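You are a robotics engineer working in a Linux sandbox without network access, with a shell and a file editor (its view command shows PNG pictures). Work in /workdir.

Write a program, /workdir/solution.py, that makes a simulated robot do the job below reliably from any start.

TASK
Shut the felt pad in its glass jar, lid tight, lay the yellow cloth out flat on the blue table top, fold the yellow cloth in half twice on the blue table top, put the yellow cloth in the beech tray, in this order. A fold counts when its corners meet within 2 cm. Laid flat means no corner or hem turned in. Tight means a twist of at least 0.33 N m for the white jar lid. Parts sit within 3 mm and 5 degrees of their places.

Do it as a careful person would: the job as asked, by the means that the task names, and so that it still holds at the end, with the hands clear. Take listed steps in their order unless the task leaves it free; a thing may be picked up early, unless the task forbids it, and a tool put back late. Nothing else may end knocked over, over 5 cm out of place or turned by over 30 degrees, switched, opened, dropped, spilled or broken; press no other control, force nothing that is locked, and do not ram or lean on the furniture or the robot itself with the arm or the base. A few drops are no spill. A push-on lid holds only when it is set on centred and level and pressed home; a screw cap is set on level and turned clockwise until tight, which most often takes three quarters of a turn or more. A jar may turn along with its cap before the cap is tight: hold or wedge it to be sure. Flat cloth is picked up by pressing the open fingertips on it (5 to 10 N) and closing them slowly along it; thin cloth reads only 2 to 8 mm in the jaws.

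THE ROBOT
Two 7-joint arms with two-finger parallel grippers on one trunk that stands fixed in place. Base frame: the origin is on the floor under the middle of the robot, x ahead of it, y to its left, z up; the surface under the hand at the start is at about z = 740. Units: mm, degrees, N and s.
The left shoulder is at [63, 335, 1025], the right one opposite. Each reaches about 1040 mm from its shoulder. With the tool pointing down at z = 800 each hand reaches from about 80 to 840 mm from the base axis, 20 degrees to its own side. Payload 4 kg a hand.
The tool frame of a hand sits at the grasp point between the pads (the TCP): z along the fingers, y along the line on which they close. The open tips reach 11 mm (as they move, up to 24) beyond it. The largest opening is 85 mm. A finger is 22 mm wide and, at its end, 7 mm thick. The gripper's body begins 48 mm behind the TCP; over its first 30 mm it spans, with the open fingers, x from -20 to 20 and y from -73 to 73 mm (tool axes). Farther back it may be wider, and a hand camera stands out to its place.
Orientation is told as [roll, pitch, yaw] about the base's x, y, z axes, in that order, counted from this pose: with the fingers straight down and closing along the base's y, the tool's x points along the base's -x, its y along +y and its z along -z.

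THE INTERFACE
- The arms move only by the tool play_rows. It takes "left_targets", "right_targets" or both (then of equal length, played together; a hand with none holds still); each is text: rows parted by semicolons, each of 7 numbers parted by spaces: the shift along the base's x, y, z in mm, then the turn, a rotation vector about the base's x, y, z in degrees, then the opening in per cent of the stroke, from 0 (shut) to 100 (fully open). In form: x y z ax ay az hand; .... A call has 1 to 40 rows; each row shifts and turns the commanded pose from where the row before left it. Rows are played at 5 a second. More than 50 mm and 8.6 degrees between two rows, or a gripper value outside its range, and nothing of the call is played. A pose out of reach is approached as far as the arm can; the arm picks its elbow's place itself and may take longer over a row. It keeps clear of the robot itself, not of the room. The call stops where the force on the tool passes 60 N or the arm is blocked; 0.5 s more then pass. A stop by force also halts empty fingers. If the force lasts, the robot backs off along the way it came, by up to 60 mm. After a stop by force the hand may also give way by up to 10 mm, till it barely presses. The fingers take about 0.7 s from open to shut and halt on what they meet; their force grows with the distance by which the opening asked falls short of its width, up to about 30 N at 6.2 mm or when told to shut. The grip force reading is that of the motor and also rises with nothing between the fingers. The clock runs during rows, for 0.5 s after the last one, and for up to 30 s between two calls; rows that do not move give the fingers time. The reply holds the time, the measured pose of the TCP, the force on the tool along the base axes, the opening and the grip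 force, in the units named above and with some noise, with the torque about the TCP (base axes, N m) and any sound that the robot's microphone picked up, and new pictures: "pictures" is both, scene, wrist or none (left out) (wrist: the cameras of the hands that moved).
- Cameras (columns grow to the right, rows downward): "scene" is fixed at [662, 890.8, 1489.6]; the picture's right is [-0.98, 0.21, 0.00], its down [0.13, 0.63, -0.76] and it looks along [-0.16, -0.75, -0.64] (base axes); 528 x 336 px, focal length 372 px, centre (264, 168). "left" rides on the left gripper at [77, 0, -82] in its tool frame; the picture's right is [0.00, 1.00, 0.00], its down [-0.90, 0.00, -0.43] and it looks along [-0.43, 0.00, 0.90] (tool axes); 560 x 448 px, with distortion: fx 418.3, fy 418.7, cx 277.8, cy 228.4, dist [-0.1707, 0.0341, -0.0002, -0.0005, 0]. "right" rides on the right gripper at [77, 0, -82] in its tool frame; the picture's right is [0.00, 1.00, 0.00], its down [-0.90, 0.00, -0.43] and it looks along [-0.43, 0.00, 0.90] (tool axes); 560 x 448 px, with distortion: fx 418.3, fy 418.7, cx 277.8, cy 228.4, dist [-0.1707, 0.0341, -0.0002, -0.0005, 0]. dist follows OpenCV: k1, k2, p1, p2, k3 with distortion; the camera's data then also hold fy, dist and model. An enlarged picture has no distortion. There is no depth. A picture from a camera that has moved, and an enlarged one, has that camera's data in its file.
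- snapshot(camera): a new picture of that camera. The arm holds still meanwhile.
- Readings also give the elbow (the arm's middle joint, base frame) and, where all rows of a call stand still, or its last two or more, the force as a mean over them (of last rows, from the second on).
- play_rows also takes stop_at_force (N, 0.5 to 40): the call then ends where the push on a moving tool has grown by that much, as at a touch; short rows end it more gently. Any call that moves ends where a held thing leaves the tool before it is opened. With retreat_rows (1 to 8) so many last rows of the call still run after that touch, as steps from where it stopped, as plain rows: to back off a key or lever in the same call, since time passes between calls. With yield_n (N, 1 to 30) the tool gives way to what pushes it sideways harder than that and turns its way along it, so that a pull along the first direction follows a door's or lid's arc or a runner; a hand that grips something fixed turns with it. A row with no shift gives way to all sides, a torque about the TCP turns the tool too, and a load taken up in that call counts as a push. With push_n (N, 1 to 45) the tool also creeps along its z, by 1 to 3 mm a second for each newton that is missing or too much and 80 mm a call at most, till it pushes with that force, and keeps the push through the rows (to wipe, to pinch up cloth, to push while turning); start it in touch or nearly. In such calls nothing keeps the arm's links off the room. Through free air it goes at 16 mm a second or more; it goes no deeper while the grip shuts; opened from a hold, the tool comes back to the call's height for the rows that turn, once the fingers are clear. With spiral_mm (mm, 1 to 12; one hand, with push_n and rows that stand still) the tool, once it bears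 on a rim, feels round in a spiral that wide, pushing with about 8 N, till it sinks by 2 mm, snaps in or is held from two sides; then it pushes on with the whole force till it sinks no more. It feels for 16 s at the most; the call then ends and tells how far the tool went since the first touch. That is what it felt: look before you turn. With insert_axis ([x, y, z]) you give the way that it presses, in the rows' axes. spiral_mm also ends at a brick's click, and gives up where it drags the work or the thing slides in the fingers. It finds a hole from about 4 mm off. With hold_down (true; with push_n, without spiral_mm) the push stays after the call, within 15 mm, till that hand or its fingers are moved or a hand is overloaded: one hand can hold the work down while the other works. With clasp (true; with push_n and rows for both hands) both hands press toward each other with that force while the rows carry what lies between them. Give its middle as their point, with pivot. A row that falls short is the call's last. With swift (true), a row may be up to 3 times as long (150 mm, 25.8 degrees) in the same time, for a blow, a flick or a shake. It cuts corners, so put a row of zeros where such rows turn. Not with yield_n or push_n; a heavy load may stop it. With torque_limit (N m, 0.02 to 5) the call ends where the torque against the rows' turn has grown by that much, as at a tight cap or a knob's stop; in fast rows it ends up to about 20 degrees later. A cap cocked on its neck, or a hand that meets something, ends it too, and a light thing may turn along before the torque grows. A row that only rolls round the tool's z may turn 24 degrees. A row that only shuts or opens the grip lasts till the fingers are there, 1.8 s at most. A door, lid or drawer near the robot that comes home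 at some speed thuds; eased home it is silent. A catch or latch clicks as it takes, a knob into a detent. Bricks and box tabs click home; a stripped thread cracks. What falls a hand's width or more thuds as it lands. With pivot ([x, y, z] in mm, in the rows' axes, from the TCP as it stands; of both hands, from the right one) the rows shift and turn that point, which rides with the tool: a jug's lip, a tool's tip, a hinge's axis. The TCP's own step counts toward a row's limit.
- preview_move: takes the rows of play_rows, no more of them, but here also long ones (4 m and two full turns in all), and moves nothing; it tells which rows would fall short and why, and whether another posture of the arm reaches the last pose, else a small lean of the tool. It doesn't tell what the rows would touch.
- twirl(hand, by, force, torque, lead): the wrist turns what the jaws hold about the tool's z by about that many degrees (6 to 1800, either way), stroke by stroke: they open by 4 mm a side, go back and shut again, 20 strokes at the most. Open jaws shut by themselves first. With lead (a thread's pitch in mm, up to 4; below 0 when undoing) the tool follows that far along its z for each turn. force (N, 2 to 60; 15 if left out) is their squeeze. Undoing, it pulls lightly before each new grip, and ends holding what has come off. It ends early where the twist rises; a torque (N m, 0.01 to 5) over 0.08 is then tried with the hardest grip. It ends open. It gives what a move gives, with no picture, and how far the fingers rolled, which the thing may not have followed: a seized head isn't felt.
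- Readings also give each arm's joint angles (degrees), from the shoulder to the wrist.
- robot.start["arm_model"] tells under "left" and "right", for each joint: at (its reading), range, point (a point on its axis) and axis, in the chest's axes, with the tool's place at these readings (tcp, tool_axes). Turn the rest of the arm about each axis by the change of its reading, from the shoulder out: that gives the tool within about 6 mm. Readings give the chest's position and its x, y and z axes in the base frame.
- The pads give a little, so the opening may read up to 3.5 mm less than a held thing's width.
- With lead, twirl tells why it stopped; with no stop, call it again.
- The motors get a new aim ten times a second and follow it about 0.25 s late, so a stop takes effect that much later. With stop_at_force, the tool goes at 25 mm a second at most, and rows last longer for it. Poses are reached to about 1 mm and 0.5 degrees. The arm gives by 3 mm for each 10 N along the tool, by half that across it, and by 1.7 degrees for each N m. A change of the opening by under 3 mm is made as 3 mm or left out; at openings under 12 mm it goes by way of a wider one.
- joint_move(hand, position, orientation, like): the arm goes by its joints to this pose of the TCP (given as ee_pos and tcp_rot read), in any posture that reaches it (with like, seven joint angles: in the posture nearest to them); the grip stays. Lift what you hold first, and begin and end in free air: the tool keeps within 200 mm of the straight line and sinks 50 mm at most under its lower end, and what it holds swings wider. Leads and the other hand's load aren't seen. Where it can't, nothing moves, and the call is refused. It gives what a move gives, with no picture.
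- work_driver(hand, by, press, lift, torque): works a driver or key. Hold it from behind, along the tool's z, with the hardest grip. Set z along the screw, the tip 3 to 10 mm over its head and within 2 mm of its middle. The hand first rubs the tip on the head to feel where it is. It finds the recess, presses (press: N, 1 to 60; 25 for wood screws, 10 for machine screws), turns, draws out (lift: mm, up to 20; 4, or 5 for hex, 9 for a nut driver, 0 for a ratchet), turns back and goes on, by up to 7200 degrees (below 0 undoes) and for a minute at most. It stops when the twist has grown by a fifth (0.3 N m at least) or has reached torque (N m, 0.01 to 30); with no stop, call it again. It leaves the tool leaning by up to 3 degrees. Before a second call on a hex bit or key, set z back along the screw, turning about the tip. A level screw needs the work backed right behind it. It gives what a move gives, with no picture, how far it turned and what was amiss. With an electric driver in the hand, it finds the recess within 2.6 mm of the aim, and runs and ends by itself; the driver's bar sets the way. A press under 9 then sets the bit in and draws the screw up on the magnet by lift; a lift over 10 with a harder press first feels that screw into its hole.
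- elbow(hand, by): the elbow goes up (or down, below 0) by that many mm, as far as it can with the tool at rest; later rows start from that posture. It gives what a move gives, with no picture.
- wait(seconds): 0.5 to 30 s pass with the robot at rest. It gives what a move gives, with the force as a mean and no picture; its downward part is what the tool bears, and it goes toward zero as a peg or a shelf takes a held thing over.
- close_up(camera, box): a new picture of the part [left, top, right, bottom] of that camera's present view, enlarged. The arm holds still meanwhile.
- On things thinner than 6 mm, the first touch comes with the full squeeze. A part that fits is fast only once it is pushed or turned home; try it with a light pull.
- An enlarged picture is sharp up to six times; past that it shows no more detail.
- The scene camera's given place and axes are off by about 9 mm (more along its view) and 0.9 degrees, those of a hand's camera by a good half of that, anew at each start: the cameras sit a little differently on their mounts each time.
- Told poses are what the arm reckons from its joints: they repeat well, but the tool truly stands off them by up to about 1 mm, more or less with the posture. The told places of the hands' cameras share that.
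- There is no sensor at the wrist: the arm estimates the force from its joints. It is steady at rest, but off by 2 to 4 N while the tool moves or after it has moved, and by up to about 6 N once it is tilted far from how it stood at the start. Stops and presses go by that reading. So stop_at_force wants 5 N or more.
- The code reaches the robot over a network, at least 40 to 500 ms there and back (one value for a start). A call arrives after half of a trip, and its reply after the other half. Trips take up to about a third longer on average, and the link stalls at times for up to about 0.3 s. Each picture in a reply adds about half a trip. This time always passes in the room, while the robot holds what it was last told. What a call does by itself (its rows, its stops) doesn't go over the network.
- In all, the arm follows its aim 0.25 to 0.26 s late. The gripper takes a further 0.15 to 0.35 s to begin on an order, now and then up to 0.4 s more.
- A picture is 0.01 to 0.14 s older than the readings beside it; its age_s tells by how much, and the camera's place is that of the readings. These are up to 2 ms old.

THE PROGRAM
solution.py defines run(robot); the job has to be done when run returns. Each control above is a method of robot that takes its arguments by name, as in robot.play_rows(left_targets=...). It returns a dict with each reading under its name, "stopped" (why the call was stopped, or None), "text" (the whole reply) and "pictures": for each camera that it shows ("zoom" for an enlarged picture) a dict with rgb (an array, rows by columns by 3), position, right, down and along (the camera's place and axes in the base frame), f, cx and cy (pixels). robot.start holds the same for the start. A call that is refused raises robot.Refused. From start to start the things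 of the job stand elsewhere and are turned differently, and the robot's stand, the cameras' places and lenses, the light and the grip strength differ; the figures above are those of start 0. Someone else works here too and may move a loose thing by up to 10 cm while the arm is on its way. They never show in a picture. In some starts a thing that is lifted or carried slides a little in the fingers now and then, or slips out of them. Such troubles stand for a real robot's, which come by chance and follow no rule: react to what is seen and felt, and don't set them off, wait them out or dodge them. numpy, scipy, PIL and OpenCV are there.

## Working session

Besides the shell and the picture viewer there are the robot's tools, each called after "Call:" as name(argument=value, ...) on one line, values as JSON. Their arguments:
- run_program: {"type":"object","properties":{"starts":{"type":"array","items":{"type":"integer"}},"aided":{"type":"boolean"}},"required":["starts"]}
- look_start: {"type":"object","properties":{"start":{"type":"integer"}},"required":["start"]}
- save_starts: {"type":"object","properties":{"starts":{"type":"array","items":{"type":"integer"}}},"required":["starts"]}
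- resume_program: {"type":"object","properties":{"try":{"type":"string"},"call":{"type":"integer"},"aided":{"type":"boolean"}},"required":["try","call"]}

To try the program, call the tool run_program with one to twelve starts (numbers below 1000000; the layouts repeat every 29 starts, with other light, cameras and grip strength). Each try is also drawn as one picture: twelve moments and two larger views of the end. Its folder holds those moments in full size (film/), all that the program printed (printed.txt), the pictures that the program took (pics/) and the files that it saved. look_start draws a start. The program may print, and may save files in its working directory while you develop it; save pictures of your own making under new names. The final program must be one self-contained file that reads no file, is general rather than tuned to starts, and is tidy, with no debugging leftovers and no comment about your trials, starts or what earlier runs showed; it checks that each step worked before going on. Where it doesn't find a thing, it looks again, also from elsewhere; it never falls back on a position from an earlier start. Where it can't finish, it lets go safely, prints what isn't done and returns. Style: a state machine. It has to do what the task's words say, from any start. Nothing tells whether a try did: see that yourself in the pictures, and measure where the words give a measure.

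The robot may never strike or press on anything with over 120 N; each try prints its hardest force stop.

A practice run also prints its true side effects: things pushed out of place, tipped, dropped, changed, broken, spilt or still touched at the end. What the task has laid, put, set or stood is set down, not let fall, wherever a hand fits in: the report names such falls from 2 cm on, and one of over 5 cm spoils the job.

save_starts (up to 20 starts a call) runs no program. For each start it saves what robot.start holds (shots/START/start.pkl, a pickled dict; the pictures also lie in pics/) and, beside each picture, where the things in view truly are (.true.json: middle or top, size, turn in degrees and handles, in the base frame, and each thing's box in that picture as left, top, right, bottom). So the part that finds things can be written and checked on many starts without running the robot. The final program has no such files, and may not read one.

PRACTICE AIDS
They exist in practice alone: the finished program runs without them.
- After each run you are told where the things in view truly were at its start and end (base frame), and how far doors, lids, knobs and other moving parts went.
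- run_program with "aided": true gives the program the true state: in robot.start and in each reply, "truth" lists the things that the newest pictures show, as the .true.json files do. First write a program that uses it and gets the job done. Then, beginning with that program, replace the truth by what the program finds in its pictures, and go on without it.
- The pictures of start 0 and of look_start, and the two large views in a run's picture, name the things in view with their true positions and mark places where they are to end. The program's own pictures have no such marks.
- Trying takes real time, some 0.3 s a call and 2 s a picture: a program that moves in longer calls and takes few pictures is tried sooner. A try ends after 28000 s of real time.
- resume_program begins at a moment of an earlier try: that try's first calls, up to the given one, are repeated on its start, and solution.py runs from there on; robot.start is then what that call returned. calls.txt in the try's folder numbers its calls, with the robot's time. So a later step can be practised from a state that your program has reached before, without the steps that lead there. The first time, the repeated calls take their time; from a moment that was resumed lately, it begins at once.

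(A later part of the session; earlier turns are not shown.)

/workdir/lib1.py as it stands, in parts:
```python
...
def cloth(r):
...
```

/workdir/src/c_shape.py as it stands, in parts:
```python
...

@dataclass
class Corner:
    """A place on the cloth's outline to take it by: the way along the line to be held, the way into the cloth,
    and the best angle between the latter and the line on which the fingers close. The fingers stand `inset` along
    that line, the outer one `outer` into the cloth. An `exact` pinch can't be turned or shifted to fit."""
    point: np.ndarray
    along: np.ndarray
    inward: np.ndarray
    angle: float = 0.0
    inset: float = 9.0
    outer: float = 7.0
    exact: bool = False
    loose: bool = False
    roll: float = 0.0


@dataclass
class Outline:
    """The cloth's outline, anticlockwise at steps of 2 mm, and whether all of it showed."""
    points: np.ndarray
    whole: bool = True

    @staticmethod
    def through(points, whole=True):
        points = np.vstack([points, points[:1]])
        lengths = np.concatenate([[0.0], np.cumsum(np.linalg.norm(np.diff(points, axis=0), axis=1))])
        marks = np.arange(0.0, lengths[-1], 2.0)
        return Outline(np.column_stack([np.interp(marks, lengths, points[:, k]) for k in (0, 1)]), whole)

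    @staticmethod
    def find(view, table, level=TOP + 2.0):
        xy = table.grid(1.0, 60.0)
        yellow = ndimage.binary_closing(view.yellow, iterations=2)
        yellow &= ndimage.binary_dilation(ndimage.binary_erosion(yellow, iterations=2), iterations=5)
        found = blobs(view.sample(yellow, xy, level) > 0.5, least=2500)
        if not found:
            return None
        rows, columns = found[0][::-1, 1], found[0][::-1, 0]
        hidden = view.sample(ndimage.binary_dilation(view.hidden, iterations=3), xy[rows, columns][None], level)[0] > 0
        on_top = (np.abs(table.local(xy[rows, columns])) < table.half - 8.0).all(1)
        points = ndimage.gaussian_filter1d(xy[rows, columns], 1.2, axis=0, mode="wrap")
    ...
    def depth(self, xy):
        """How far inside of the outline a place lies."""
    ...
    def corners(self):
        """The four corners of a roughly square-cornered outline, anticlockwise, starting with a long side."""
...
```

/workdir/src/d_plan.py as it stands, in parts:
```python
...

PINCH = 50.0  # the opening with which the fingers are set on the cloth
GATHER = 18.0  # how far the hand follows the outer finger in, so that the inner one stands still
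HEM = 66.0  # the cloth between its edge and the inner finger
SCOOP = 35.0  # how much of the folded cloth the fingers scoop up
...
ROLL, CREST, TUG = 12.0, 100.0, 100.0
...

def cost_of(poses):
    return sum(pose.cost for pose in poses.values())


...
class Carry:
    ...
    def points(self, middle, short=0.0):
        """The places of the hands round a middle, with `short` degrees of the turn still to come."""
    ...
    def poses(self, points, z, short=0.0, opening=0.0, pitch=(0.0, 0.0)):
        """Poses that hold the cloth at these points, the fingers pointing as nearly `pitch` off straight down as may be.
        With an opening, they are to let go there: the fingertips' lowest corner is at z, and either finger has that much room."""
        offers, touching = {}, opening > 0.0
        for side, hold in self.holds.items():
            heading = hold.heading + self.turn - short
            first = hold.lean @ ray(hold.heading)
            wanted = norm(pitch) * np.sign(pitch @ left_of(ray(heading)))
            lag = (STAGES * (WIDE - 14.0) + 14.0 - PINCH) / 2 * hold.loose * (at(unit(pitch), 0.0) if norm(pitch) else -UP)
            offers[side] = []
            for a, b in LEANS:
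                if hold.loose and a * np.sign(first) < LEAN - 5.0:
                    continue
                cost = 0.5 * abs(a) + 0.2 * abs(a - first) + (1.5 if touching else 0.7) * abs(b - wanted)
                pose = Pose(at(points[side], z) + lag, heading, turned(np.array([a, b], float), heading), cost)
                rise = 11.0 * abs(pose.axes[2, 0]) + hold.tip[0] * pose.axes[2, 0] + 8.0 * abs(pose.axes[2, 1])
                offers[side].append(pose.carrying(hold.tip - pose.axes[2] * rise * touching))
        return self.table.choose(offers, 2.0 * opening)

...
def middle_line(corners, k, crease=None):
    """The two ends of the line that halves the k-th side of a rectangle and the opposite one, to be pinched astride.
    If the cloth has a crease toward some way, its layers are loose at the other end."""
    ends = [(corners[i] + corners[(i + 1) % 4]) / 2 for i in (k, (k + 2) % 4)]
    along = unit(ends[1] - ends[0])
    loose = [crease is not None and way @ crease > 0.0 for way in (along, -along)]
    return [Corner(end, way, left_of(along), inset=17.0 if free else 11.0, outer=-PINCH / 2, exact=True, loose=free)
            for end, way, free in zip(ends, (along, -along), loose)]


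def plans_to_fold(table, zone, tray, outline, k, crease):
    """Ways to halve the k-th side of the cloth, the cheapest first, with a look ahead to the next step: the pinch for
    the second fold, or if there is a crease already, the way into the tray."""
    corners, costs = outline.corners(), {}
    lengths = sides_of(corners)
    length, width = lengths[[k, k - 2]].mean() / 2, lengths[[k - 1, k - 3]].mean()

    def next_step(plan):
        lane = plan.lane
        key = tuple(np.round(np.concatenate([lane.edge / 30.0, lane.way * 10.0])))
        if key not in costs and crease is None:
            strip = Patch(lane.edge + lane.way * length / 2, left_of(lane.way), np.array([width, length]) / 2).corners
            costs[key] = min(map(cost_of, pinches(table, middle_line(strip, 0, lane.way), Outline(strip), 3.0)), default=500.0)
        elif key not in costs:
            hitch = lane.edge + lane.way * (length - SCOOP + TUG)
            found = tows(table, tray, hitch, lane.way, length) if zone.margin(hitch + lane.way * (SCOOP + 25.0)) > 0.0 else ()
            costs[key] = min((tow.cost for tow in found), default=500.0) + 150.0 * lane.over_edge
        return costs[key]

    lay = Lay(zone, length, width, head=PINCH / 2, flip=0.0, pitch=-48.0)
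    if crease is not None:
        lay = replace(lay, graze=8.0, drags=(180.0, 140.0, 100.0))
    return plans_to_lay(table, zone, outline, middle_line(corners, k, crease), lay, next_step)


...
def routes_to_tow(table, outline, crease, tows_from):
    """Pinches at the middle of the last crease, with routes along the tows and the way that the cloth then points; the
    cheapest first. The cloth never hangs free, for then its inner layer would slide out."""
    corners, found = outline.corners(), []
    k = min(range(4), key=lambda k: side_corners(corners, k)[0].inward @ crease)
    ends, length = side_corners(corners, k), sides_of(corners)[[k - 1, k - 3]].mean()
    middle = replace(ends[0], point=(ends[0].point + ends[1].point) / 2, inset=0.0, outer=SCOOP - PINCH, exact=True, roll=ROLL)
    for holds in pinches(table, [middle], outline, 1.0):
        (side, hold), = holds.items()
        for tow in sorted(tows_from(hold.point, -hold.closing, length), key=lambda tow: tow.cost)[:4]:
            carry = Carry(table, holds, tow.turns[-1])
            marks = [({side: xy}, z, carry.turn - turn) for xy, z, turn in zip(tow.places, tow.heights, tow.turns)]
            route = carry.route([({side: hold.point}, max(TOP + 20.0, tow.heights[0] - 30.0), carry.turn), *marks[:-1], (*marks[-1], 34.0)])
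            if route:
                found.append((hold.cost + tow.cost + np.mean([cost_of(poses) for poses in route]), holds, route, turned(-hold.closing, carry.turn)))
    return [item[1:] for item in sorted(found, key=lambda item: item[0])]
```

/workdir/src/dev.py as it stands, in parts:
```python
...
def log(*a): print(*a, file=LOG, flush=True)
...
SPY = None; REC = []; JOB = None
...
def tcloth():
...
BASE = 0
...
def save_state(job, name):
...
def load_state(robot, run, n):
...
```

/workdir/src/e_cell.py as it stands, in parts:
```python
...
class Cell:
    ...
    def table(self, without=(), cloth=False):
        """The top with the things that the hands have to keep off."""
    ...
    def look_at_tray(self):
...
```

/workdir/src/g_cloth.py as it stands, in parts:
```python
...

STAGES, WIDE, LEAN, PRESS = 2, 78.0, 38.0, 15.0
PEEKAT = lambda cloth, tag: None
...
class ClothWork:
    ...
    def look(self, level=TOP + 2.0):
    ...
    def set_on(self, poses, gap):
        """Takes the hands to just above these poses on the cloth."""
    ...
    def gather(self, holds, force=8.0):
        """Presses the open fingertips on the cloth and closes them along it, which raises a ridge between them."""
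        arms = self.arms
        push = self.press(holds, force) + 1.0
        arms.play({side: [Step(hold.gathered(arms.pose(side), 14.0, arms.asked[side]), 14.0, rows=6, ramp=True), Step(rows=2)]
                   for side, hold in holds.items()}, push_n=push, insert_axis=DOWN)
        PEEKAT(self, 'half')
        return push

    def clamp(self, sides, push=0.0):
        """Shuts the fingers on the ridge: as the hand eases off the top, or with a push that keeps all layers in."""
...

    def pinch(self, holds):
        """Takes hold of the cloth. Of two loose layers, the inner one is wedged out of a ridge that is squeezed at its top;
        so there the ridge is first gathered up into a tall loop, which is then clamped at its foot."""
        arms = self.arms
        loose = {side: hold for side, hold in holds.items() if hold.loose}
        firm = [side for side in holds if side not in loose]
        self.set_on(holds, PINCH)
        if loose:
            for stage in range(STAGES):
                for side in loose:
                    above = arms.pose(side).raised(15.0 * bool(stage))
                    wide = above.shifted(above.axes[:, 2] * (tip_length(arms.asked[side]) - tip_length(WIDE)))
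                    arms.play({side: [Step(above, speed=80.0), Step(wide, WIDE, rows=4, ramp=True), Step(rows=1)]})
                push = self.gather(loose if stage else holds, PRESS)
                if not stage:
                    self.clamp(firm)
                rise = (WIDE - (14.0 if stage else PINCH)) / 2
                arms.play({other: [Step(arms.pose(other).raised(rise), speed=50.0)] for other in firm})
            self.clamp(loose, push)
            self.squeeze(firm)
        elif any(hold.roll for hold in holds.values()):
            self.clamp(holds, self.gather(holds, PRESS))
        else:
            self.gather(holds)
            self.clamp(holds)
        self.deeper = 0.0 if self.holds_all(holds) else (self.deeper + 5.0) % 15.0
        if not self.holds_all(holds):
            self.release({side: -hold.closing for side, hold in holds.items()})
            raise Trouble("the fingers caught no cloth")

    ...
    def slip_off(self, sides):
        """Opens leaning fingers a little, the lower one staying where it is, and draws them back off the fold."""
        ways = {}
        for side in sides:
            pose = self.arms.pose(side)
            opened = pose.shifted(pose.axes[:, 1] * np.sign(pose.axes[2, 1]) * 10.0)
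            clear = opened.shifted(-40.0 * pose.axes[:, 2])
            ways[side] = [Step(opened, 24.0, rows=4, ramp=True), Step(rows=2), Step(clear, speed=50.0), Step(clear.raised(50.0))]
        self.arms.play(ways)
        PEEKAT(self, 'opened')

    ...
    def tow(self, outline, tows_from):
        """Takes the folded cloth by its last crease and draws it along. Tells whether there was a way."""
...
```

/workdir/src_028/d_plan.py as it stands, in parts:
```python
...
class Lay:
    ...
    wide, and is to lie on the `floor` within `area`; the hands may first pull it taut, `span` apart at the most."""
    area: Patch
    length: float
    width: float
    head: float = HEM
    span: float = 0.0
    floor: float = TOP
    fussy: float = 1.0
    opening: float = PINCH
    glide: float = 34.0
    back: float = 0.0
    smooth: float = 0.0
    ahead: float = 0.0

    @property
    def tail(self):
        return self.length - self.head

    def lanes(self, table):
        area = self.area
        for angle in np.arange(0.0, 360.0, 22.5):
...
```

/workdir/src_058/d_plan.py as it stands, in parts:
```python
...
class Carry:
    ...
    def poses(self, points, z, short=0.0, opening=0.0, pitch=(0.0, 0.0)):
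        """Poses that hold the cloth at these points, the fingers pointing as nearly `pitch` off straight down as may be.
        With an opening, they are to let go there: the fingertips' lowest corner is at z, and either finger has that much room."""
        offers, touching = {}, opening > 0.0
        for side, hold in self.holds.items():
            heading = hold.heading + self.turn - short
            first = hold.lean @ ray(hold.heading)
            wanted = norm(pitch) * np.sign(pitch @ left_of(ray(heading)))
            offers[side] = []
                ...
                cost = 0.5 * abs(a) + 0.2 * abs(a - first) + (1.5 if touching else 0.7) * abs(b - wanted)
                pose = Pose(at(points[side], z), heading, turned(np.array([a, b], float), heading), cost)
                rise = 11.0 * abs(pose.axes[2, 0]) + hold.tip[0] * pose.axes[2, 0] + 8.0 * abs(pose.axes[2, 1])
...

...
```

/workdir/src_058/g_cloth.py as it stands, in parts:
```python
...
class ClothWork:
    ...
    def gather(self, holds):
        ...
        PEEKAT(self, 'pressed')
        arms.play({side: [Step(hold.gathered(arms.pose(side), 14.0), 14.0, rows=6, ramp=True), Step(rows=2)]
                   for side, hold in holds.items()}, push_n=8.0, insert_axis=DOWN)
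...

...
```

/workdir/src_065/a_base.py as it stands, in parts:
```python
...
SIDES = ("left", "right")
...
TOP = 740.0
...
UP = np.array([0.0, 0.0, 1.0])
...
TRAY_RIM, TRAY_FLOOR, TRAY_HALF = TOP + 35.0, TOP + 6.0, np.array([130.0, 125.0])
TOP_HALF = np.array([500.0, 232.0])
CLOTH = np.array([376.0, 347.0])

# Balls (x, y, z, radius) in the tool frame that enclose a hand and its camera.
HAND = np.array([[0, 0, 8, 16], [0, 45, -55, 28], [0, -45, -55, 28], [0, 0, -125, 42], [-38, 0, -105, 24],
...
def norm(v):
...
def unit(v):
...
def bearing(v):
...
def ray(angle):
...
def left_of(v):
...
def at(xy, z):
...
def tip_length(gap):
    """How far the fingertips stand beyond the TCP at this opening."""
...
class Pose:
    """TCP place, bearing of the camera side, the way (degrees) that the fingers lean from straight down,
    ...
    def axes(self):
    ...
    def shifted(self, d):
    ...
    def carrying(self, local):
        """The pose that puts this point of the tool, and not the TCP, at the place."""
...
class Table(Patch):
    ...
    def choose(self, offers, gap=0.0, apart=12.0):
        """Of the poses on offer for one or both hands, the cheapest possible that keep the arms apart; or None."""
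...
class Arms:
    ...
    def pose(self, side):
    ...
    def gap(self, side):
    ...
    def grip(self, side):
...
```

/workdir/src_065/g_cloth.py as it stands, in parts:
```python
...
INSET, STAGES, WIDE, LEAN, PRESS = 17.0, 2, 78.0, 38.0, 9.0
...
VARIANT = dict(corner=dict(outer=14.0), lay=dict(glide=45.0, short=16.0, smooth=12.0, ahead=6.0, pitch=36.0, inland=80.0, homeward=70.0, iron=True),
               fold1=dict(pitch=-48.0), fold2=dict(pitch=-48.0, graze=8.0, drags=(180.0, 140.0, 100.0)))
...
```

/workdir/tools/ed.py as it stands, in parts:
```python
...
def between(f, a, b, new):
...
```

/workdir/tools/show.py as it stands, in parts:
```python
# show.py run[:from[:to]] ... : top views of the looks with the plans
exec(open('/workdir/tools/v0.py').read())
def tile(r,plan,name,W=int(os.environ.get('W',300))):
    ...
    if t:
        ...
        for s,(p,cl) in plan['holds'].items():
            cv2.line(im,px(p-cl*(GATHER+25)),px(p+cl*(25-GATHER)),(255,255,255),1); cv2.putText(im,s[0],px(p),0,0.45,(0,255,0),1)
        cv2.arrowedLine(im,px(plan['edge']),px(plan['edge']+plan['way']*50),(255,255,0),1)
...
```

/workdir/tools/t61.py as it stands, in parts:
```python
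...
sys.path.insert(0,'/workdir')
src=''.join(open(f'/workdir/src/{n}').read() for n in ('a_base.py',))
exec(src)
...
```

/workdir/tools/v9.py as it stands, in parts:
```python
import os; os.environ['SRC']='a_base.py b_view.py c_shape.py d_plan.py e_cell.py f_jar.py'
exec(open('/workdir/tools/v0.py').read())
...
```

View /workdir/out/m.png

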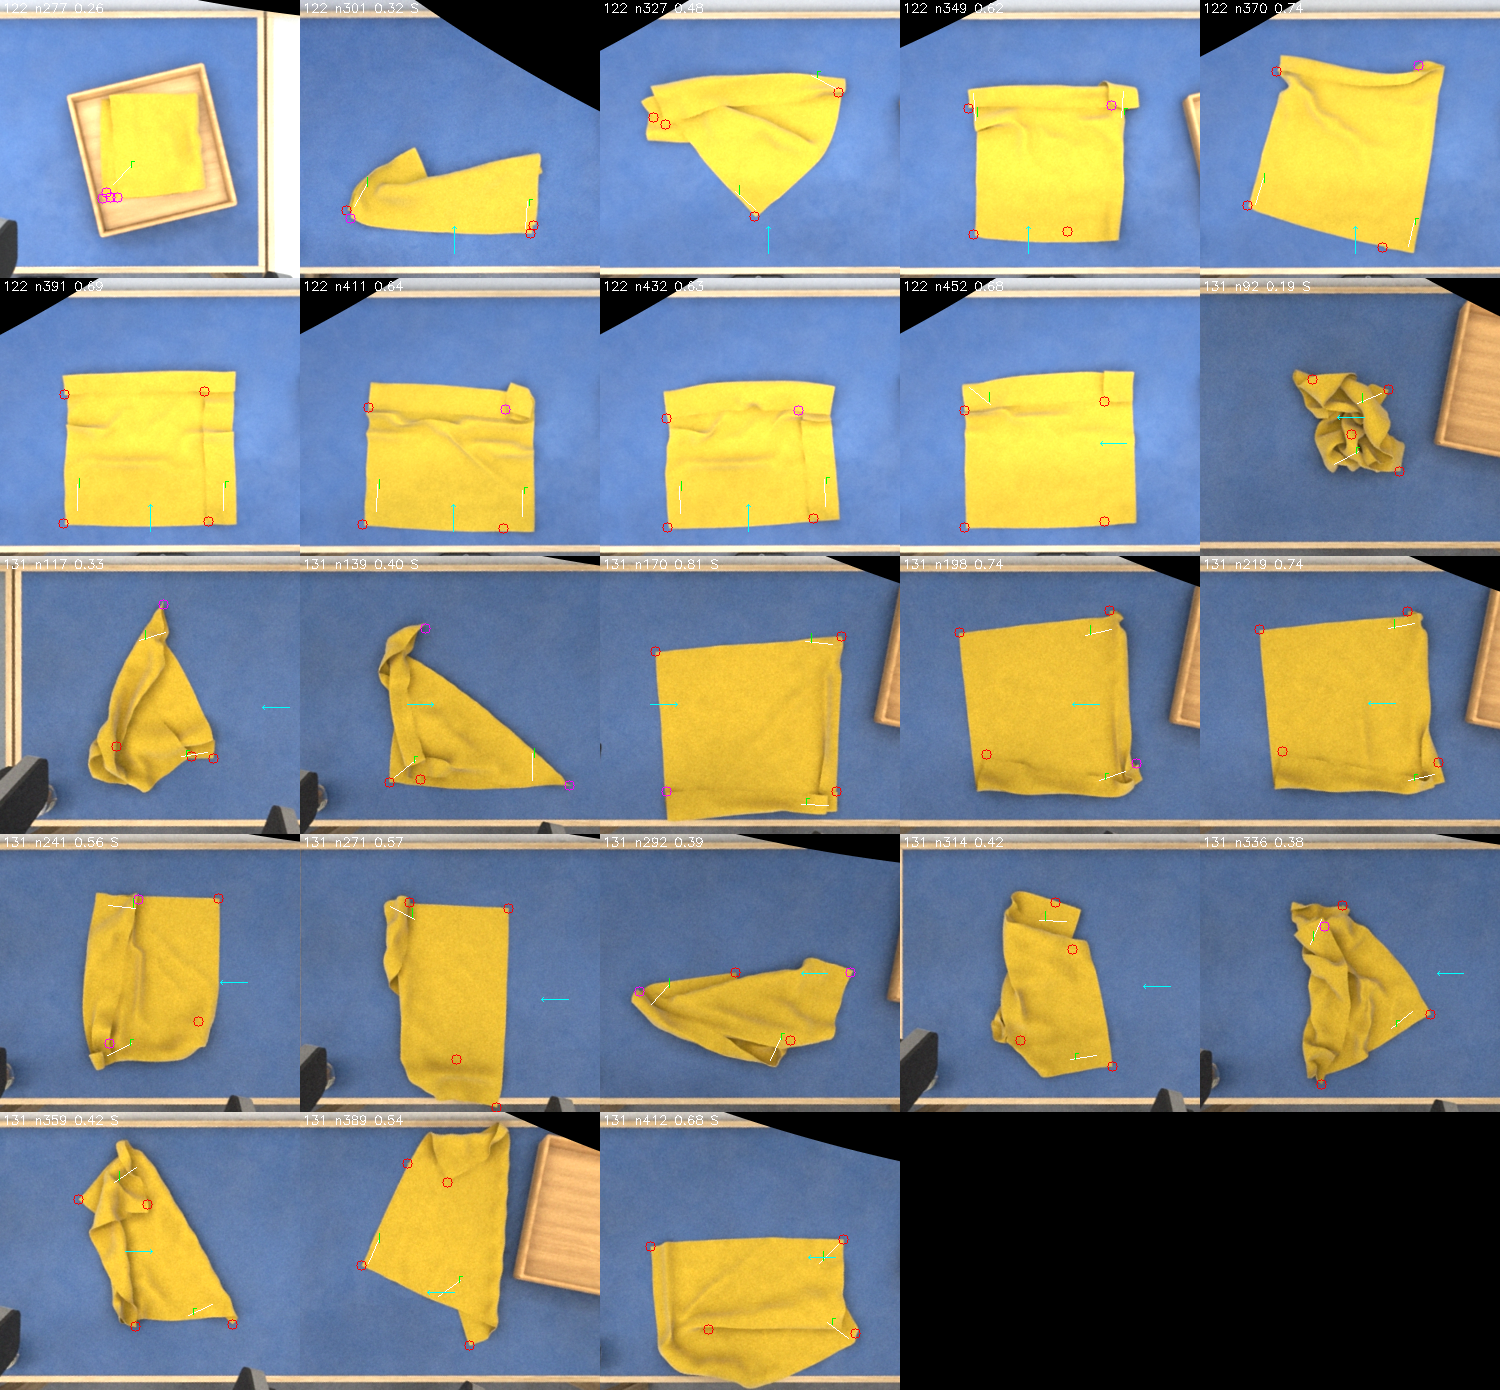

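```bash
cd /workdir && cp -r src src_ctx_0705 && python - <<'EOF'
import sys; sys.path.insert(0,'/workdir/tools'); from ed import *
sub('a_base.py','CLOTH = np.array([376.0, 347.0])\n','CLOTH = np.array([376.0, 347.0])\nPINCH = 50.0  # the opening with which the fingers are set on a single layer of it\n')
sub('d_plan.py','PINCH = 50.0  # the opening with which the fingers are set on the cloth\n','WIDE = 78.0  # the opening for two layers: only a tall ridge keeps the inner one in\nLEAN = 38.0\n')
sub('c_shape.py','''    loose: bool = False
    roll: float = 0.0
''','''    opening: float = PINCH
    layered: bool = False
    loose: bool = False
    roll: float = 0.0
''')
between('d_plan.py','@dataclass\nclass Pinch(Pose)','def cost_of',
'''@dataclass
class Pinch(Pose):
    """Open fingertips on the cloth at a corner: the way that they gather it, how far the hand follows,
    the place where they end up holding it, and that point of the tool."""
    corner: Corner = None
    closing: np.ndarray = None
    gather: float = 0.0
    point: np.ndarray = None
    tip: np.ndarray = None

    def gathered(self, pose, gap):
        """Where the hand that stands at `pose` is to be when its fingers have closed to `gap`."""
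        tips = pose.p + pose.axes @ [self.tip[0], 0.0, tip_length(self.corner.opening)] + at(self.closing * self.gather, 0.0)
        return Pose(tips, pose.heading, pose.lean + self.closing * self.corner.roll).carrying([self.tip[0], 0.0, tip_length(gap)])


def pinch_offers(corner, outline, sense, fussy):
    """Ways to pinch the cloth at a corner, with the camera to one side (sense 1 or -1) of the closing line.
    The hand leans only across that line, so that both fingertips touch."""
    slides = sorted(itertools.product(range(0, 61, 6), range(0, 31, 6)), key=norm)
    half = corner.opening / 2
    gather = (half - 7.0) * (corner.outer > -half)
    offers = []
    for angle in corner.angle + np.array([0.0, 9.0, -9.0] if corner.exact else [0.0, 15.0, -15.0, 30.0, -30.0, 45.0, -45.0, 67.0, -67.0, 90.0]):
        c, s = ray(angle)
        closing = c * corner.inward + s * corner.along
        first = corner.point + corner.along * (corner.inset + abs(s) * half) + corner.inward * (corner.outer + abs(c) * half)
        spots = (first + a * corner.along + b * corner.inward for a, b in slides)
        spot = next((p for p in spots if corner.exact or min(outline.depth(p + k * closing * half) for k in (-1, 1)) > 2.0), None)
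        if spot is None:
            continue
        heading = bearing(closing) + 90.0 * sense
        for tilt in np.arange(-48.0, 49.0, 8.0):
            if corner.loose and tilt * ray(heading) @ corner.along < LEAN:
                continue
            edge = -11.0 * np.sign(tilt)
            cost = 0.5 * abs(tilt) + (6.0 if corner.exact else fussy) * abs(angle - corner.angle) + 0.5 * norm(spot - first)
            pinch = Pinch(at(spot, TOP + 1.0), heading, ray(heading) * tilt + closing * corner.roll / 2, cost, corner, closing, gather,
                          spot + closing * gather, np.array([edge, 0.0, tip_length(0.0)]))
            offers.append(pinch.carrying([edge, 0.0, tip_length(corner.opening)]))
    return offers


def pinches(table, corners, outline, fussy):
    """All the sets of pinches, by hand, with which one or two corners can be taken."""
    offers = [{sense: pinch_offers(corner, outline, sense, fussy) for sense in (1, -1)} for corner in corners]
    found = (table.choose({side: offer[sense] for side, offer, sense in zip(sides, offers, senses)}, corners[0].opening)
             for sides in itertools.permutations(SIDES, len(corners))
             for senses in itertools.product((1, -1), repeat=len(corners)))
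    return [holds for holds in found if holds]


''')
sub('d_plan.py','GATHER = 18.0  # how far the hand follows the outer finger in, so that the inner one stands still\n','')
sub('d_plan.py','''            lag = (STAGES * (WIDE - 14.0) + 14.0 - PINCH) / 2 * hold.loose * (at(unit(pitch), 0.0) if norm(pitch) else -UP)
''','')
sub('d_plan.py','if hold.loose and a * np.sign(first) < LEAN - 5.0:','if hold.corner.loose and a * np.sign(first) < LEAN - 5.0:')
sub('d_plan.py','Pose(at(points[side], z) + lag, heading','Pose(at(points[side], z), heading')
sub('d_plan.py','''    return [Corner(end, way, left_of(along), inset=17.0 if free else 11.0, outer=-PINCH / 2, exact=True, loose=free)
''','''    opening = PINCH if crease is None else WIDE
    return [Corner(end, way, left_of(along), 0.0, INSET if free else 11.0, -opening / 2, True, opening, crease is not None, free)
''')
sub('d_plan.py','LEAN = 38.0\n','LEAN, INSET = 38.0, 17.0\n')
sub('d_plan.py','lay = replace(lay, graze=8.0,','lay = replace(lay, head=WIDE / 2, graze=8.0,')
sub('d_plan.py','outer=SCOOP - PINCH, exact=True, roll=ROLL)','outer=SCOOP - PINCH, exact=True, layered=True, roll=ROLL)')
sub('g_cloth.py','STAGES, WIDE, LEAN, PRESS = 2, 78.0, 38.0, 15.0','PRESS = 15.0')
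sub('g_cloth.py','hold.gathered(arms.pose(side), 14.0, arms.asked[side])','hold.gathered(arms.pose(side), 14.0)')
between('g_cloth.py','    def pinch(self, holds):','        self.deeper = 0.0 if self.holds_all','''    def pinch(self, holds):
        """Takes hold of the cloth; several layers are pressed harder, and till the fingers are shut."""
        corner = next(iter(holds.values())).corner
        self.set_on(holds, corner.opening)
        push = self.gather(holds, PRESS if corner.layered else 8.0)
        self.clamp(holds, push * corner.layered)
''')
sub('g_cloth.py','opened.shifted(-40.0 * pose.axes[:, 2])','opened.shifted(-50.0 * pose.axes[:, 2])')
EOF
sed -i 's/GATHER+25/43/; s/25-GATHER/7/' tools/show.py
cat > src/exp19.py <<'EOF'

STOP = lambda name, clock: False
MODE = dict(tags=(), pics=(), name='')
def PEEKAT(c, tag):
    A = c.arms
    if tag not in MODE['tags'] + MODE['pics']: return
    if tag in MODE['pics']:
        ims = [SPY.snapshot(camera=s)['pictures'][s]['rgb'][:, :, ::-1] for s in SIDES]
        cv2.imwrite(f'my_{SPY.n:03d}_{tag}_{MODE["name"]}.png', np.vstack(ims))
    else: SPY.snapshot(camera='scene')
    log('   now', tag, *[f"{s[0]} {A.gap(s)}/{A.grip(s):.0f}" for s in SIDES], tcloth())
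def steps(job, state, names):
    for name in names:
        MODE.update(tags=P.get('tags', ('half', 'shut', 'hung', 'landed')), pics=P.get('pics', ()), name=name)
        if name == 'look': log('STATE stow n=%d t=%s' % (SPY.n + BASE, SPY.clock)); save_state(job, 'stow'); job.cloth.look(TOP + 5.0)
        elif name == 'look2': log('STATE check n=%d t=%s' % (SPY.n + BASE, SPY.clock)); job.cloth.look(TRAY_FLOOR + 5.0)
        elif name == 'tow':
            job.cell.look_at_tray(); o = job.cloth.look(TOP + 5.0); job.cloth.tow(o, partial(tows, job.cell.top, job.cell.tray))
        elif callable(name): name(job)
        else: log('NEXT', getattr(job, name)())
def main(robot):
    global JOB, P
    P = PS[int(os.path.basename(os.getcwd())[:3]) - FIRST]
    globals().update(P.get('set', {})); log('PRINT VARIANT', P.get('set'))
    JOB, state = load_state(robot, P['run'], P['n'])
    if state in ('stow',): log('STATE stow n=%d t=0' % P['n'])
    steps(JOB, state, P['do'])
EOF
cat > src/p.py <<'EOF'
FIRST = 71
R = dict(run='068_start122', n=213, do=['second_fold', 'look'])
PS = [dict(R, set=dict(LEAN=38.)), dict(R, set=dict(LEAN=-99.)), dict(R, set=dict(LEAN=20.))]
EOF
tools/b.sh dev.py exp19.py p.py; cat tools/fake.py | head -60
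```

```text
2304 solution.py
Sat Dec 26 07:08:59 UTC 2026
# a purely kinematic stand-in for the robot, for smoke tests of the planner on recorded outlines
import os,sys,pickle,time,glob,re
os.chdir('/tmp'); src=open('/workdir/solution.py').read(); exec(src.split('# ================================================================ dev only')[0])
exec(src[src.index('def plain(x)'):src.index('STATES = {}')])
np.set_printoptions(precision=1,suppress=True,linewidth=200)
class Fake:
    Refused=KeyError
    def __init__(s): s.P={}; s.g={h:85. for h in SIDES}; s.n=0; s.pv=0; s.start={}
    def reply(s):
        r=dict(stopped=None,text='',pictures={})
        for h in SIDES:
            p,A=s.P[h]; r[h+'_ee_pos']=p; r[h+'_tcp_rot']=Rotation.from_matrix(A@np.diag([-1.,1,-1])).as_euler('xyz',degrees=True)
            r[h+'_finger_gap']=max(s.g[h],2.5); r[h+'_grasp_force']=30.; r[h+'_contact_force']=[0,0,8.]; r[h+'_joint angles']=postures(h,[Pose.of(p,A)])[1][0]
        return r
    def play_rows(s,**k):
        s.n+=1
        for h in SIDES:
            for row in k.get(h+'_targets','').split(';'):
                if row.strip():
                    x=np.array(row.split(),float); assert norm(x[:3])<50.01 and norm(x[3:6])<8.6,x
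                    s.P[h]=(s.P[h][0]+x[:3],Rotation.from_rotvec(x[3:6],degrees=True).as_matrix()@s.P[h][1]); s.g[h]=x[6]*.85
        return s.reply()
    def preview_move(s,**k):
        s.pv+=1
        for t in k.values():
            x=np.array([r.split() for r in t.split(';')],float); s.most=np.maximum(getattr(s,'most',0),[len(x),np.linalg.norm(x[:,:3],axis=1).sum(),np.linalg.norm(x[:,3:6],axis=1).sum()])
        return dict(text='every row is in reach',stopped=None)
    def wait(s,**k): return s.reply()
def cases(runs):
    for d in sorted(sum([glob.glob(f'/workdir/runs/{a}*' if 'start' not in a else f'/workdir/runs/{a}') for a in runs],[])):
        if not os.path.exists(d+'/rec.pkl'): continue
        S=pickle.load(open(d+'/states.pkl','rb'))
        for r in pickle.load(open(d+'/rec.pkl','rb')):
            if r['kind']!='look': continue
            st=fancy(S[max(n for n in S if n<=r['n'])]); R=Fake(); job=Job(R)
            vars(job.cell).update(st['cell']); vars(job.cloth).update(st['cloth']); vars(job).update(st['job'])
            R.P={h:(job.cell.top.rest(h).p,job.cell.top.rest(h).axes) for h in SIDES}; job.cell.arms.reply=R.reply()
            O=Outline(r['points']); job.cell.outline=O
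            yield d.split('/')[-1],r,st['state'],job,O,R
if __name__=='__main__':
    for name,r,state,job,O,R in cases(sys.argv[1:]):
        t=time.time(); P=[]; f=job.cloth.lay_down; job.cloth.lay_down=lambda p:(P.append(p),f(p)); job.cloth.look=lambda *a:O; job.cell.look_at_tray=lambda:0
        try: nxt=getattr(job,state)()
        except Trouble as e: nxt='TROUBLE '+str(e)
        print(name,r['n'],state,f'{O.share:.2f}','->',nxt,[f'{p.carry.span:.0f}/{p.lay.span:.0f} {[(h[0],*job.cell.top.local(x.point).astype(int).tolist()) for h,x in p.carry.holds.items()]} c{p.cost:.0f} t{p.carry.turn:.0f}{"f"*p.flipped} w{wrap(bearing(p.lane.way)-bearing(job.cell.top.u)):.0f}' for p in P],f'{time.time()-t:.1f}s')
```

Call:
resume_program(try="068_start122", call=213, aided=true)

```text
start 122: the program ran to its end; ended at 656 s after 30 calls; force stops 0; side effects: none; picture: runs/071_start122/film.png
truly, at the start (base frame, mm): glass jar middle [513.0, 202.0, 770.0], turned -173.0 degrees; felt pad middle [548.0, 94.0, 752.0], turned -114.0 degrees; white jar lid middle [616.0, 200.0, 747.0], turned -53.0 degrees; yellow cloth middle [709.0, -32.0, 762.0], its own corners [[690.0, -24.0, 741.0], [634.0, -136.0, 741.0], [815.0, -51.0, 742.0], [799.0, 54.0, 741.0]], 26% lying open; blue table top top [650.0, -140.0, 740.0], turned 90.0 degrees; cloth tray top [630.0, -442.0, 746.0], turned -77.0 degrees; beech tray middle [630.0, -442.0, 757.0], turned -77.0 degrees
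truly, at the end (base frame, mm): glass jar middle [458.0, 333.0, 770.0], turned 85.0 degrees; white jar lid middle [458.0, 333.0, 796.0], turned -64.0 degrees; yellow cloth middle [522.0, -46.0, 746.0], its own corners [[427.0, 31.0, 741.0], [435.0, 38.0, 741.0], [433.0, 35.0, 747.0], [423.0, 11.0, 743.0]], 26% lying open; blue table top top [650.0, -140.0, 740.0], turned 90.0 degrees; cloth tray top [630.0, -442.0, 746.0], turned -77.0 degrees; short maple divider middle [365.0, 542.0, 769.0], turned -90.0 degrees; short maple divider middle [365.0, 572.0, 769.0], turned -90.0 degrees; short maple divider middle [365.0, 602.0, 769.0], turned -90.0 degrees; short maple divider middle [365.0, 632.0, 769.0], turned -90.0 degrees; short maple divider middle [365.0, 662.0, 769.0], turned -90.0 degrees; slotted holder middle [365.0, 632.0, 750.0], turned -90.0 degrees; red wedge middle [519.0, 635.0, 752.0], turned -90.0 degrees; short maple divider middle [365.0, 692.0, 769.0], turned -90.0 degrees; short maple divider middle [365.0, 722.0, 769.0], turned -90.0 degrees
```

```bash
cd /workdir && python tools/f4.py 071 && tail -32 runs/071*/log.txt | cut -c1-260
```

```text
071_start122
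  PRINT VARIANT {'LEAN': 38.0}
    LOOK share 0.504 sides [350. 188. 357. 188.] miss 14 W-U1 [  3 -11   0] W-U2 [ 2 -2 -3] lenU 349 W+9
  PLAN fold True span 160->0.0 cost 95 turn -0 way 0 edge [-174 -119] l[-126 -146] cl0 tilt40 r[-127   13] cl0 tilt0
    now half l 16.0/5 r 14.8/3                           W-U1 [  3 -10   0] W-U2 [ 1  0 -3] lenU 284 W+10
    now shut l 5.6/21 r 3.6/21                           W-U1 [  2 -10   0] W-U2 [ 1  0 -3] lenU 276 W+10
    now hung l 4.3/21 r 3.6/20                           W-U1 [ -4   4 -15] W-U2 [  5 -15  -4] U2-U1 [ -1  17 -13] z 823 max 21
    now landed l 4.3/21 r 3.2/21                         W-U1 [ 4 20 -1] W-U2 [ 2  4 -6] U2-U1 [10 23  5] z 742 max 30
    LOOK share 0.252 sides [197. 174. 183. 180.] miss 29 W-U1 [ 4 20 -2] W-U2 [ 2  3 -6] U2-U1 [10 24  4] z 743 max 30
  END 654.0 real 196
[4] Nones close_up _look<second_fold {'camera': 'right', 'box': [116, 55, 432, 332]}
[6] 601.2s 13r retire<rehearse  |r [ 415.  -502.8 1059.9] h-25 l[0 0] F[-0.1  1.2  0.6] Mz0.06 gap 85.3/0
  PLAN fold True span 160->0.0 cost 95 turn -0 way 0 edge [-174 -119] l[-126 -146] cl0 tilt40 r[-127   13] cl0 tilt0
[9] 606.3s 18r travel<set_on  |l [509.6  -7.6 828.3] h0 l[40  0] F[2.9 2.4 1.5] Mz-0.11 gap 78.4/0 |r [669.8  -8.9 823.5] h-0 l[0 0] F[1.2 1.  0.3] Mz-0.07 gap 78.0/0
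[10] 607.5s 2r set_on<pinch  |l [509.5  -8.2 770.5] h0 l[40  0] F[1.2 1.7 2.1] Mz0.03 gap 78.4/0 |r [669.6  -8.4 766.9] h-0 l[0 0] F[-0.3  1.4  0.3] Mz-0.05 gap 78.0/0
[11] 610.1s 9r press<gather {'push_n': 17.1} |l [509.5  -9.  757.6] h0 l[40  0] F[ 0.3  3.1 17.2] Mz-0.14 gap 79.9/5 |r [672.   -7.4 753.7] h-0 l[0 0] F[-3.3 -1.1 16.7] Mz-0.08 gap 81.2/9
[12] 613.1s 8r gather<pinch {'push_n': 18.1} |l [504.8 -10.5 766.2] h0 l[41  0] F[ 1.7  2.4 21.1] Mz-0.16 gap 16.0/5 |r [674.5  -8.2 765.8] h-0 l[1 0] F[-2.  -2.6 23.4] Mz-0.12 gap 14.8/3
[13] Nones snapshot PEEKAT<gather {'camera': 'scene'}
   now half l 16.0/5 r 14.8/3 open 0.42 top 777.0 q [[499, -159, 741], [494, 135, 741], [493, 135, 744], [496, -149, 741]] sides [294, 3, 284, 10] diag 294,284
[14] 620.0s 4r clamp<pinch {'push_n': 18.1} |l [505.2 -10.1 766.4] h0 l[41  0] F[ 3.8  2.1 18.1] Mz-0.09 gap 6.4/14 |r [674.1  -7.2 765.7] h-0 l[1 0] F[-1.1 -0.9 18.3] Mz0.0 gap 6.9/2
[15] 626.6s 5r squeeze<clamp {'push_n': 18.1} |l [505.4  -9.7 766.3] h0 l[41  0] F[ 3.2  2.2 17.9] Mz-0.09 gap 6.0/12 |r [673.6  -6.7 765.7] h-0 l[1 0] F[-0.8  0.6 18.2] Mz-0.13 gap 4.3/6
[16] 628.8s 5r squeeze<clamp {'push_n': 18.1} |l [505.2  -9.9 766.3] h0 l[41  0] F[ 3.6  1.9 18.4] Mz-0.05 gap 5.6/21 |r [673.6  -6.9 765.7] h-0 l[1 0] F[-0.9  0.  18.1] Mz-0.02 gap 3.6/21
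[17] Nones snapshot PEEKAT<clamp {'camera': 'scene'}
   now shut l 5.6/21 r 3.6/21 open 0.41 top 778.0 q [[500, -154, 741], [495, 132, 741], [494, 132, 744], [498, -144, 741]] sides [286, 3, 276, 10] diag 286,276
[18] 631.6s 7r follow<lay_down  |l [463.8   5.5 965. ] h-0 l[35  0] F[1.4 2.3 1.3] Mz-0.08 gap 4.3/21 |r [628.4   1.4 956.6] h-0 l[-1  0] F[-0.5  0.6  0. ] Mz-0.16 gap 3.6/20
[19] 634.3s 6r follow<lay_down  |l [452.5 217.1 974.5] h-1 l[36  0] F[2.9 1.5 1.5] Mz-0.09 gap 4.3/21 |r [613.  206.3 968.8] h-0 l[12 23] F[-1.   0.4  0.8] Mz-0.07 gap 3.6/21
[20] 636.0s wait lay_down<fold {'seconds': 0.8}
[21] Nones snapshot PEEKAT<lay_down {'camera': 'scene'}
   now hung l 4.3/21 r 3.6/20 open 0.07 top 986.0 q [[433, 219, 808], [441, 217, 806], [436, 232, 810], [437, 215, 823]] sides [8, 16, 21, 16] diag 13,17
[22] 639.7s 11r follow<lay_down  |l [450.5  66.9 892.6] h-0 l[36  0] F[2.9 1.4 1.8] Mz0.01 gap 4.3/20 |r [616.3  66.1 893.1] h-0 l[0 0] F[-1.2  1.1  0. ] Mz-0.19 gap 3.6/20
[23] 643.0s 7r follow<lay_down  |l [452.2 -99.8 792.5] h-0 l[36 48] F[1.1 2.5 3.9] Mz0.07 gap 4.3/21 |r [615.5 -96.9 789.8] h-0 l[ 0 47] F[ 1.7 -0.5  0.7] Mz0.14 gap 3.2/21
[24] 645.2s 3r follow<lay_down  |l [ 451.7 -116.   772. ] h-0 l[36 36] F[1.6 2.3 6.6] Mz0.04 gap 4.3/21 |r [ 615.7 -120.1  766.8] h-0 l[ 0 48] F[ 0.8 -0.6  1.4] Mz0.2 gap 3.2/21
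[25] Nones snapshot PEEKAT<lay_down {'camera': 'scene'}
   now landed l 4.3/21 r 3.2/21 open 0.24 top 782.0 q [[427, 32, 741], [435, 39, 741], [433, 35, 747], [423, 12, 742]] sides [10, 7, 25, 20] diag 9,29
[26] 649.0s 13r slip_off<lay_down  |l [ 421.  -134.6  857.7] h-0 l[36 36] F[0.8 1.7 4.2] Mz-0.11 gap 24.4/0 |r [ 615.5 -150.3  858.4] h-0 l[ 0 48] F[ 2.3 -0.2  2.1] Mz0.17 gap 24.4/0
NEXT stow
STATE stow n=239 t=649.0
[28] 654.0s 19r travel<look {'pictures': 'wrist'} |l [ 417.2  499.7 1059.1] h25 l[0 0] F[-1.1  1.3 -0.1] Mz0.09 gap 85.3/0 |r [ 436.9 -111.1 1244.9] h31 l[24 14] F[ 0.  -0.3 -0.9] Mz-0.16 gap 84.8/0
[29] Nones close_up enlarged<look_at_cloth {'camera': 'right', 'box': [167, 82, 378, 297]}
  LOOK share 0.252 whole True flat False sides [197. 174. 183. 180.] miss 29 TRUE open 0.26 top 775.0 q [[427, 31, 741], [435, 38, 741], [433, 35, 747], [423, 11, 743]] sides [10, 7, 26, 20] diag 9,29
[30] Nones close_up _look<steps {'camera': 'right', 'box': [167, 81, 378, 297]}
END 654.0 real 196
```

```bash
cd /workdir && ls runs/071*/ runs/071*/film runs/071*/pics | head -70; cat runs/071*/calls.txt | tail -34 | cut -c1-120
```

```text
runs/071_start122/:
calls.txt
film
film.png
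log.txt
pics
printed.txt
rec.pkl
solution.py
states.pkl

runs/071_start122/film:
00_586s.png
01_586s.png
02_613s.png
03_613s.png
04_629s.png
05_629s.png
06_636s.png
07_636s.png
08_645s.png
09_645s.png
10_656s.png
11_656s.png

runs/071_start122/pics:
258_left.json
258_left.png
258_right.json
258_right.png
259_zoom.json
259_zoom.png
260_zoom.json
260_zoom.png
269_scene.json
269_scene.png
273_scene.json
273_scene.png
277_scene.json
277_scene.png
281_scene.json
281_scene.png
284_left.json
284_left.png
284_right.json
284_right.png
285_zoom.json
285_zoom.png
286_zoom.json
286_zoom.png
210 580.9 s wait
211 584.3 s play_rows
212 585.7 s play_rows
213 588.9 s play_rows
214 589.2 s preview_move
215 594.0 s play_rows
216 594.8 s close_up
217 595.3 s close_up
218 597.7 s preview_move
219 601.2 s play_rows
220 601.5 s preview_move
221 601.8 s preview_move
222 606.3 s play_rows
223 607.5 s play_rows
224 610.1 s play_rows
225 613.1 s play_rows
226 613.4 s snapshot
227 620.0 s play_rows
228 626.6 s play_rows
229 628.8 s play_rows
230 629.0 s snapshot
231 631.6 s play_rows
232 634.3 s play_rows
233 636.0 s wait
234 636.3 s snapshot
235 639.7 s play_rows
236 643.0 s play_rows
237 645.2 s play_rows
238 645.5 s snapshot
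239 649.0 s play_rows
240 649.3 s preview_move
241 654.0 s play_rows
242 654.8 s close_up
243 655.4 s close_up
```

View /workdir/runs/071_start122/film.png

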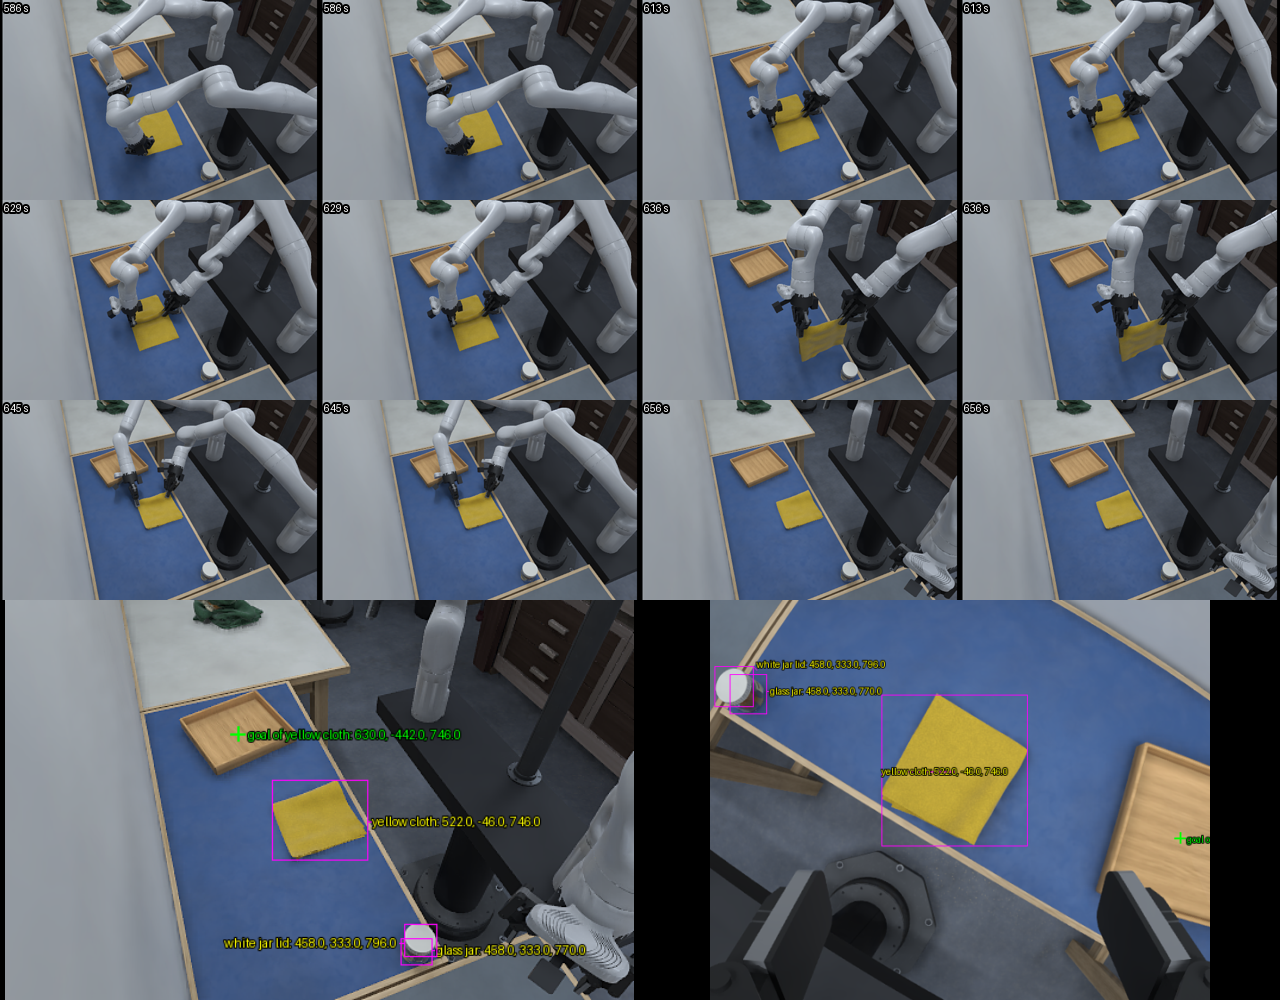

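Call:
resume_program(try="068_start122", call=213, aided=true)

```text
start 122: the program ran to its end; ended at 646 s after 30 calls; force stops 0; side effects: none; picture: runs/072_start122/film.png
truly, at the start (base frame, mm): glass jar middle [513.0, 202.0, 770.0], turned -173.0 degrees; felt pad middle [548.0, 94.0, 752.0], turned -114.0 degrees; white jar lid middle [616.0, 200.0, 747.0], turned -53.0 degrees; yellow cloth middle [709.0, -32.0, 762.0], its own corners [[690.0, -24.0, 741.0], [634.0, -136.0, 741.0], [815.0, -51.0, 742.0], [799.0, 54.0, 741.0]], 26% lying open; blue table top top [650.0, -140.0, 740.0], turned 90.0 degrees; cloth tray top [630.0, -442.0, 746.0], turned -77.0 degrees; beech tray middle [630.0, -442.0, 757.0], turned -77.0 degrees
truly, at the end (base frame, mm): glass jar middle [458.0, 333.0, 770.0], turned 85.0 degrees; white jar lid middle [458.0, 333.0, 796.0], turned -64.0 degrees; yellow cloth middle [521.0, -46.0, 746.0], its own corners [[422.0, 27.0, 744.0], [435.0, 36.0, 743.0], [434.0, 40.0, 745.0], [423.0, 12.0, 742.0]], 26% lying open; blue table top top [650.0, -140.0, 740.0], turned 90.0 degrees; cloth tray top [630.0, -442.0, 746.0], turned -77.0 degrees; short maple divider middle [365.0, 542.0, 769.0], turned -90.0 degrees; short maple divider middle [365.0, 572.0, 769.0], turned -90.0 degrees; short maple divider middle [365.0, 602.0, 769.0], turned -90.0 degrees; short maple divider middle [365.0, 632.0, 769.0], turned -90.0 degrees; short maple divider middle [365.0, 662.0, 769.0], turned -90.0 degrees; slotted holder middle [365.0, 632.0, 750.0], turned -90.0 degrees; red wedge middle [519.0, 635.0, 752.0], turned -90.0 degrees; short maple divider middle [365.0, 692.0, 769.0], turned -90.0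 degrees; short maple divider middle [365.0, 722.0, 769.0], turned -90.0 degrees
```

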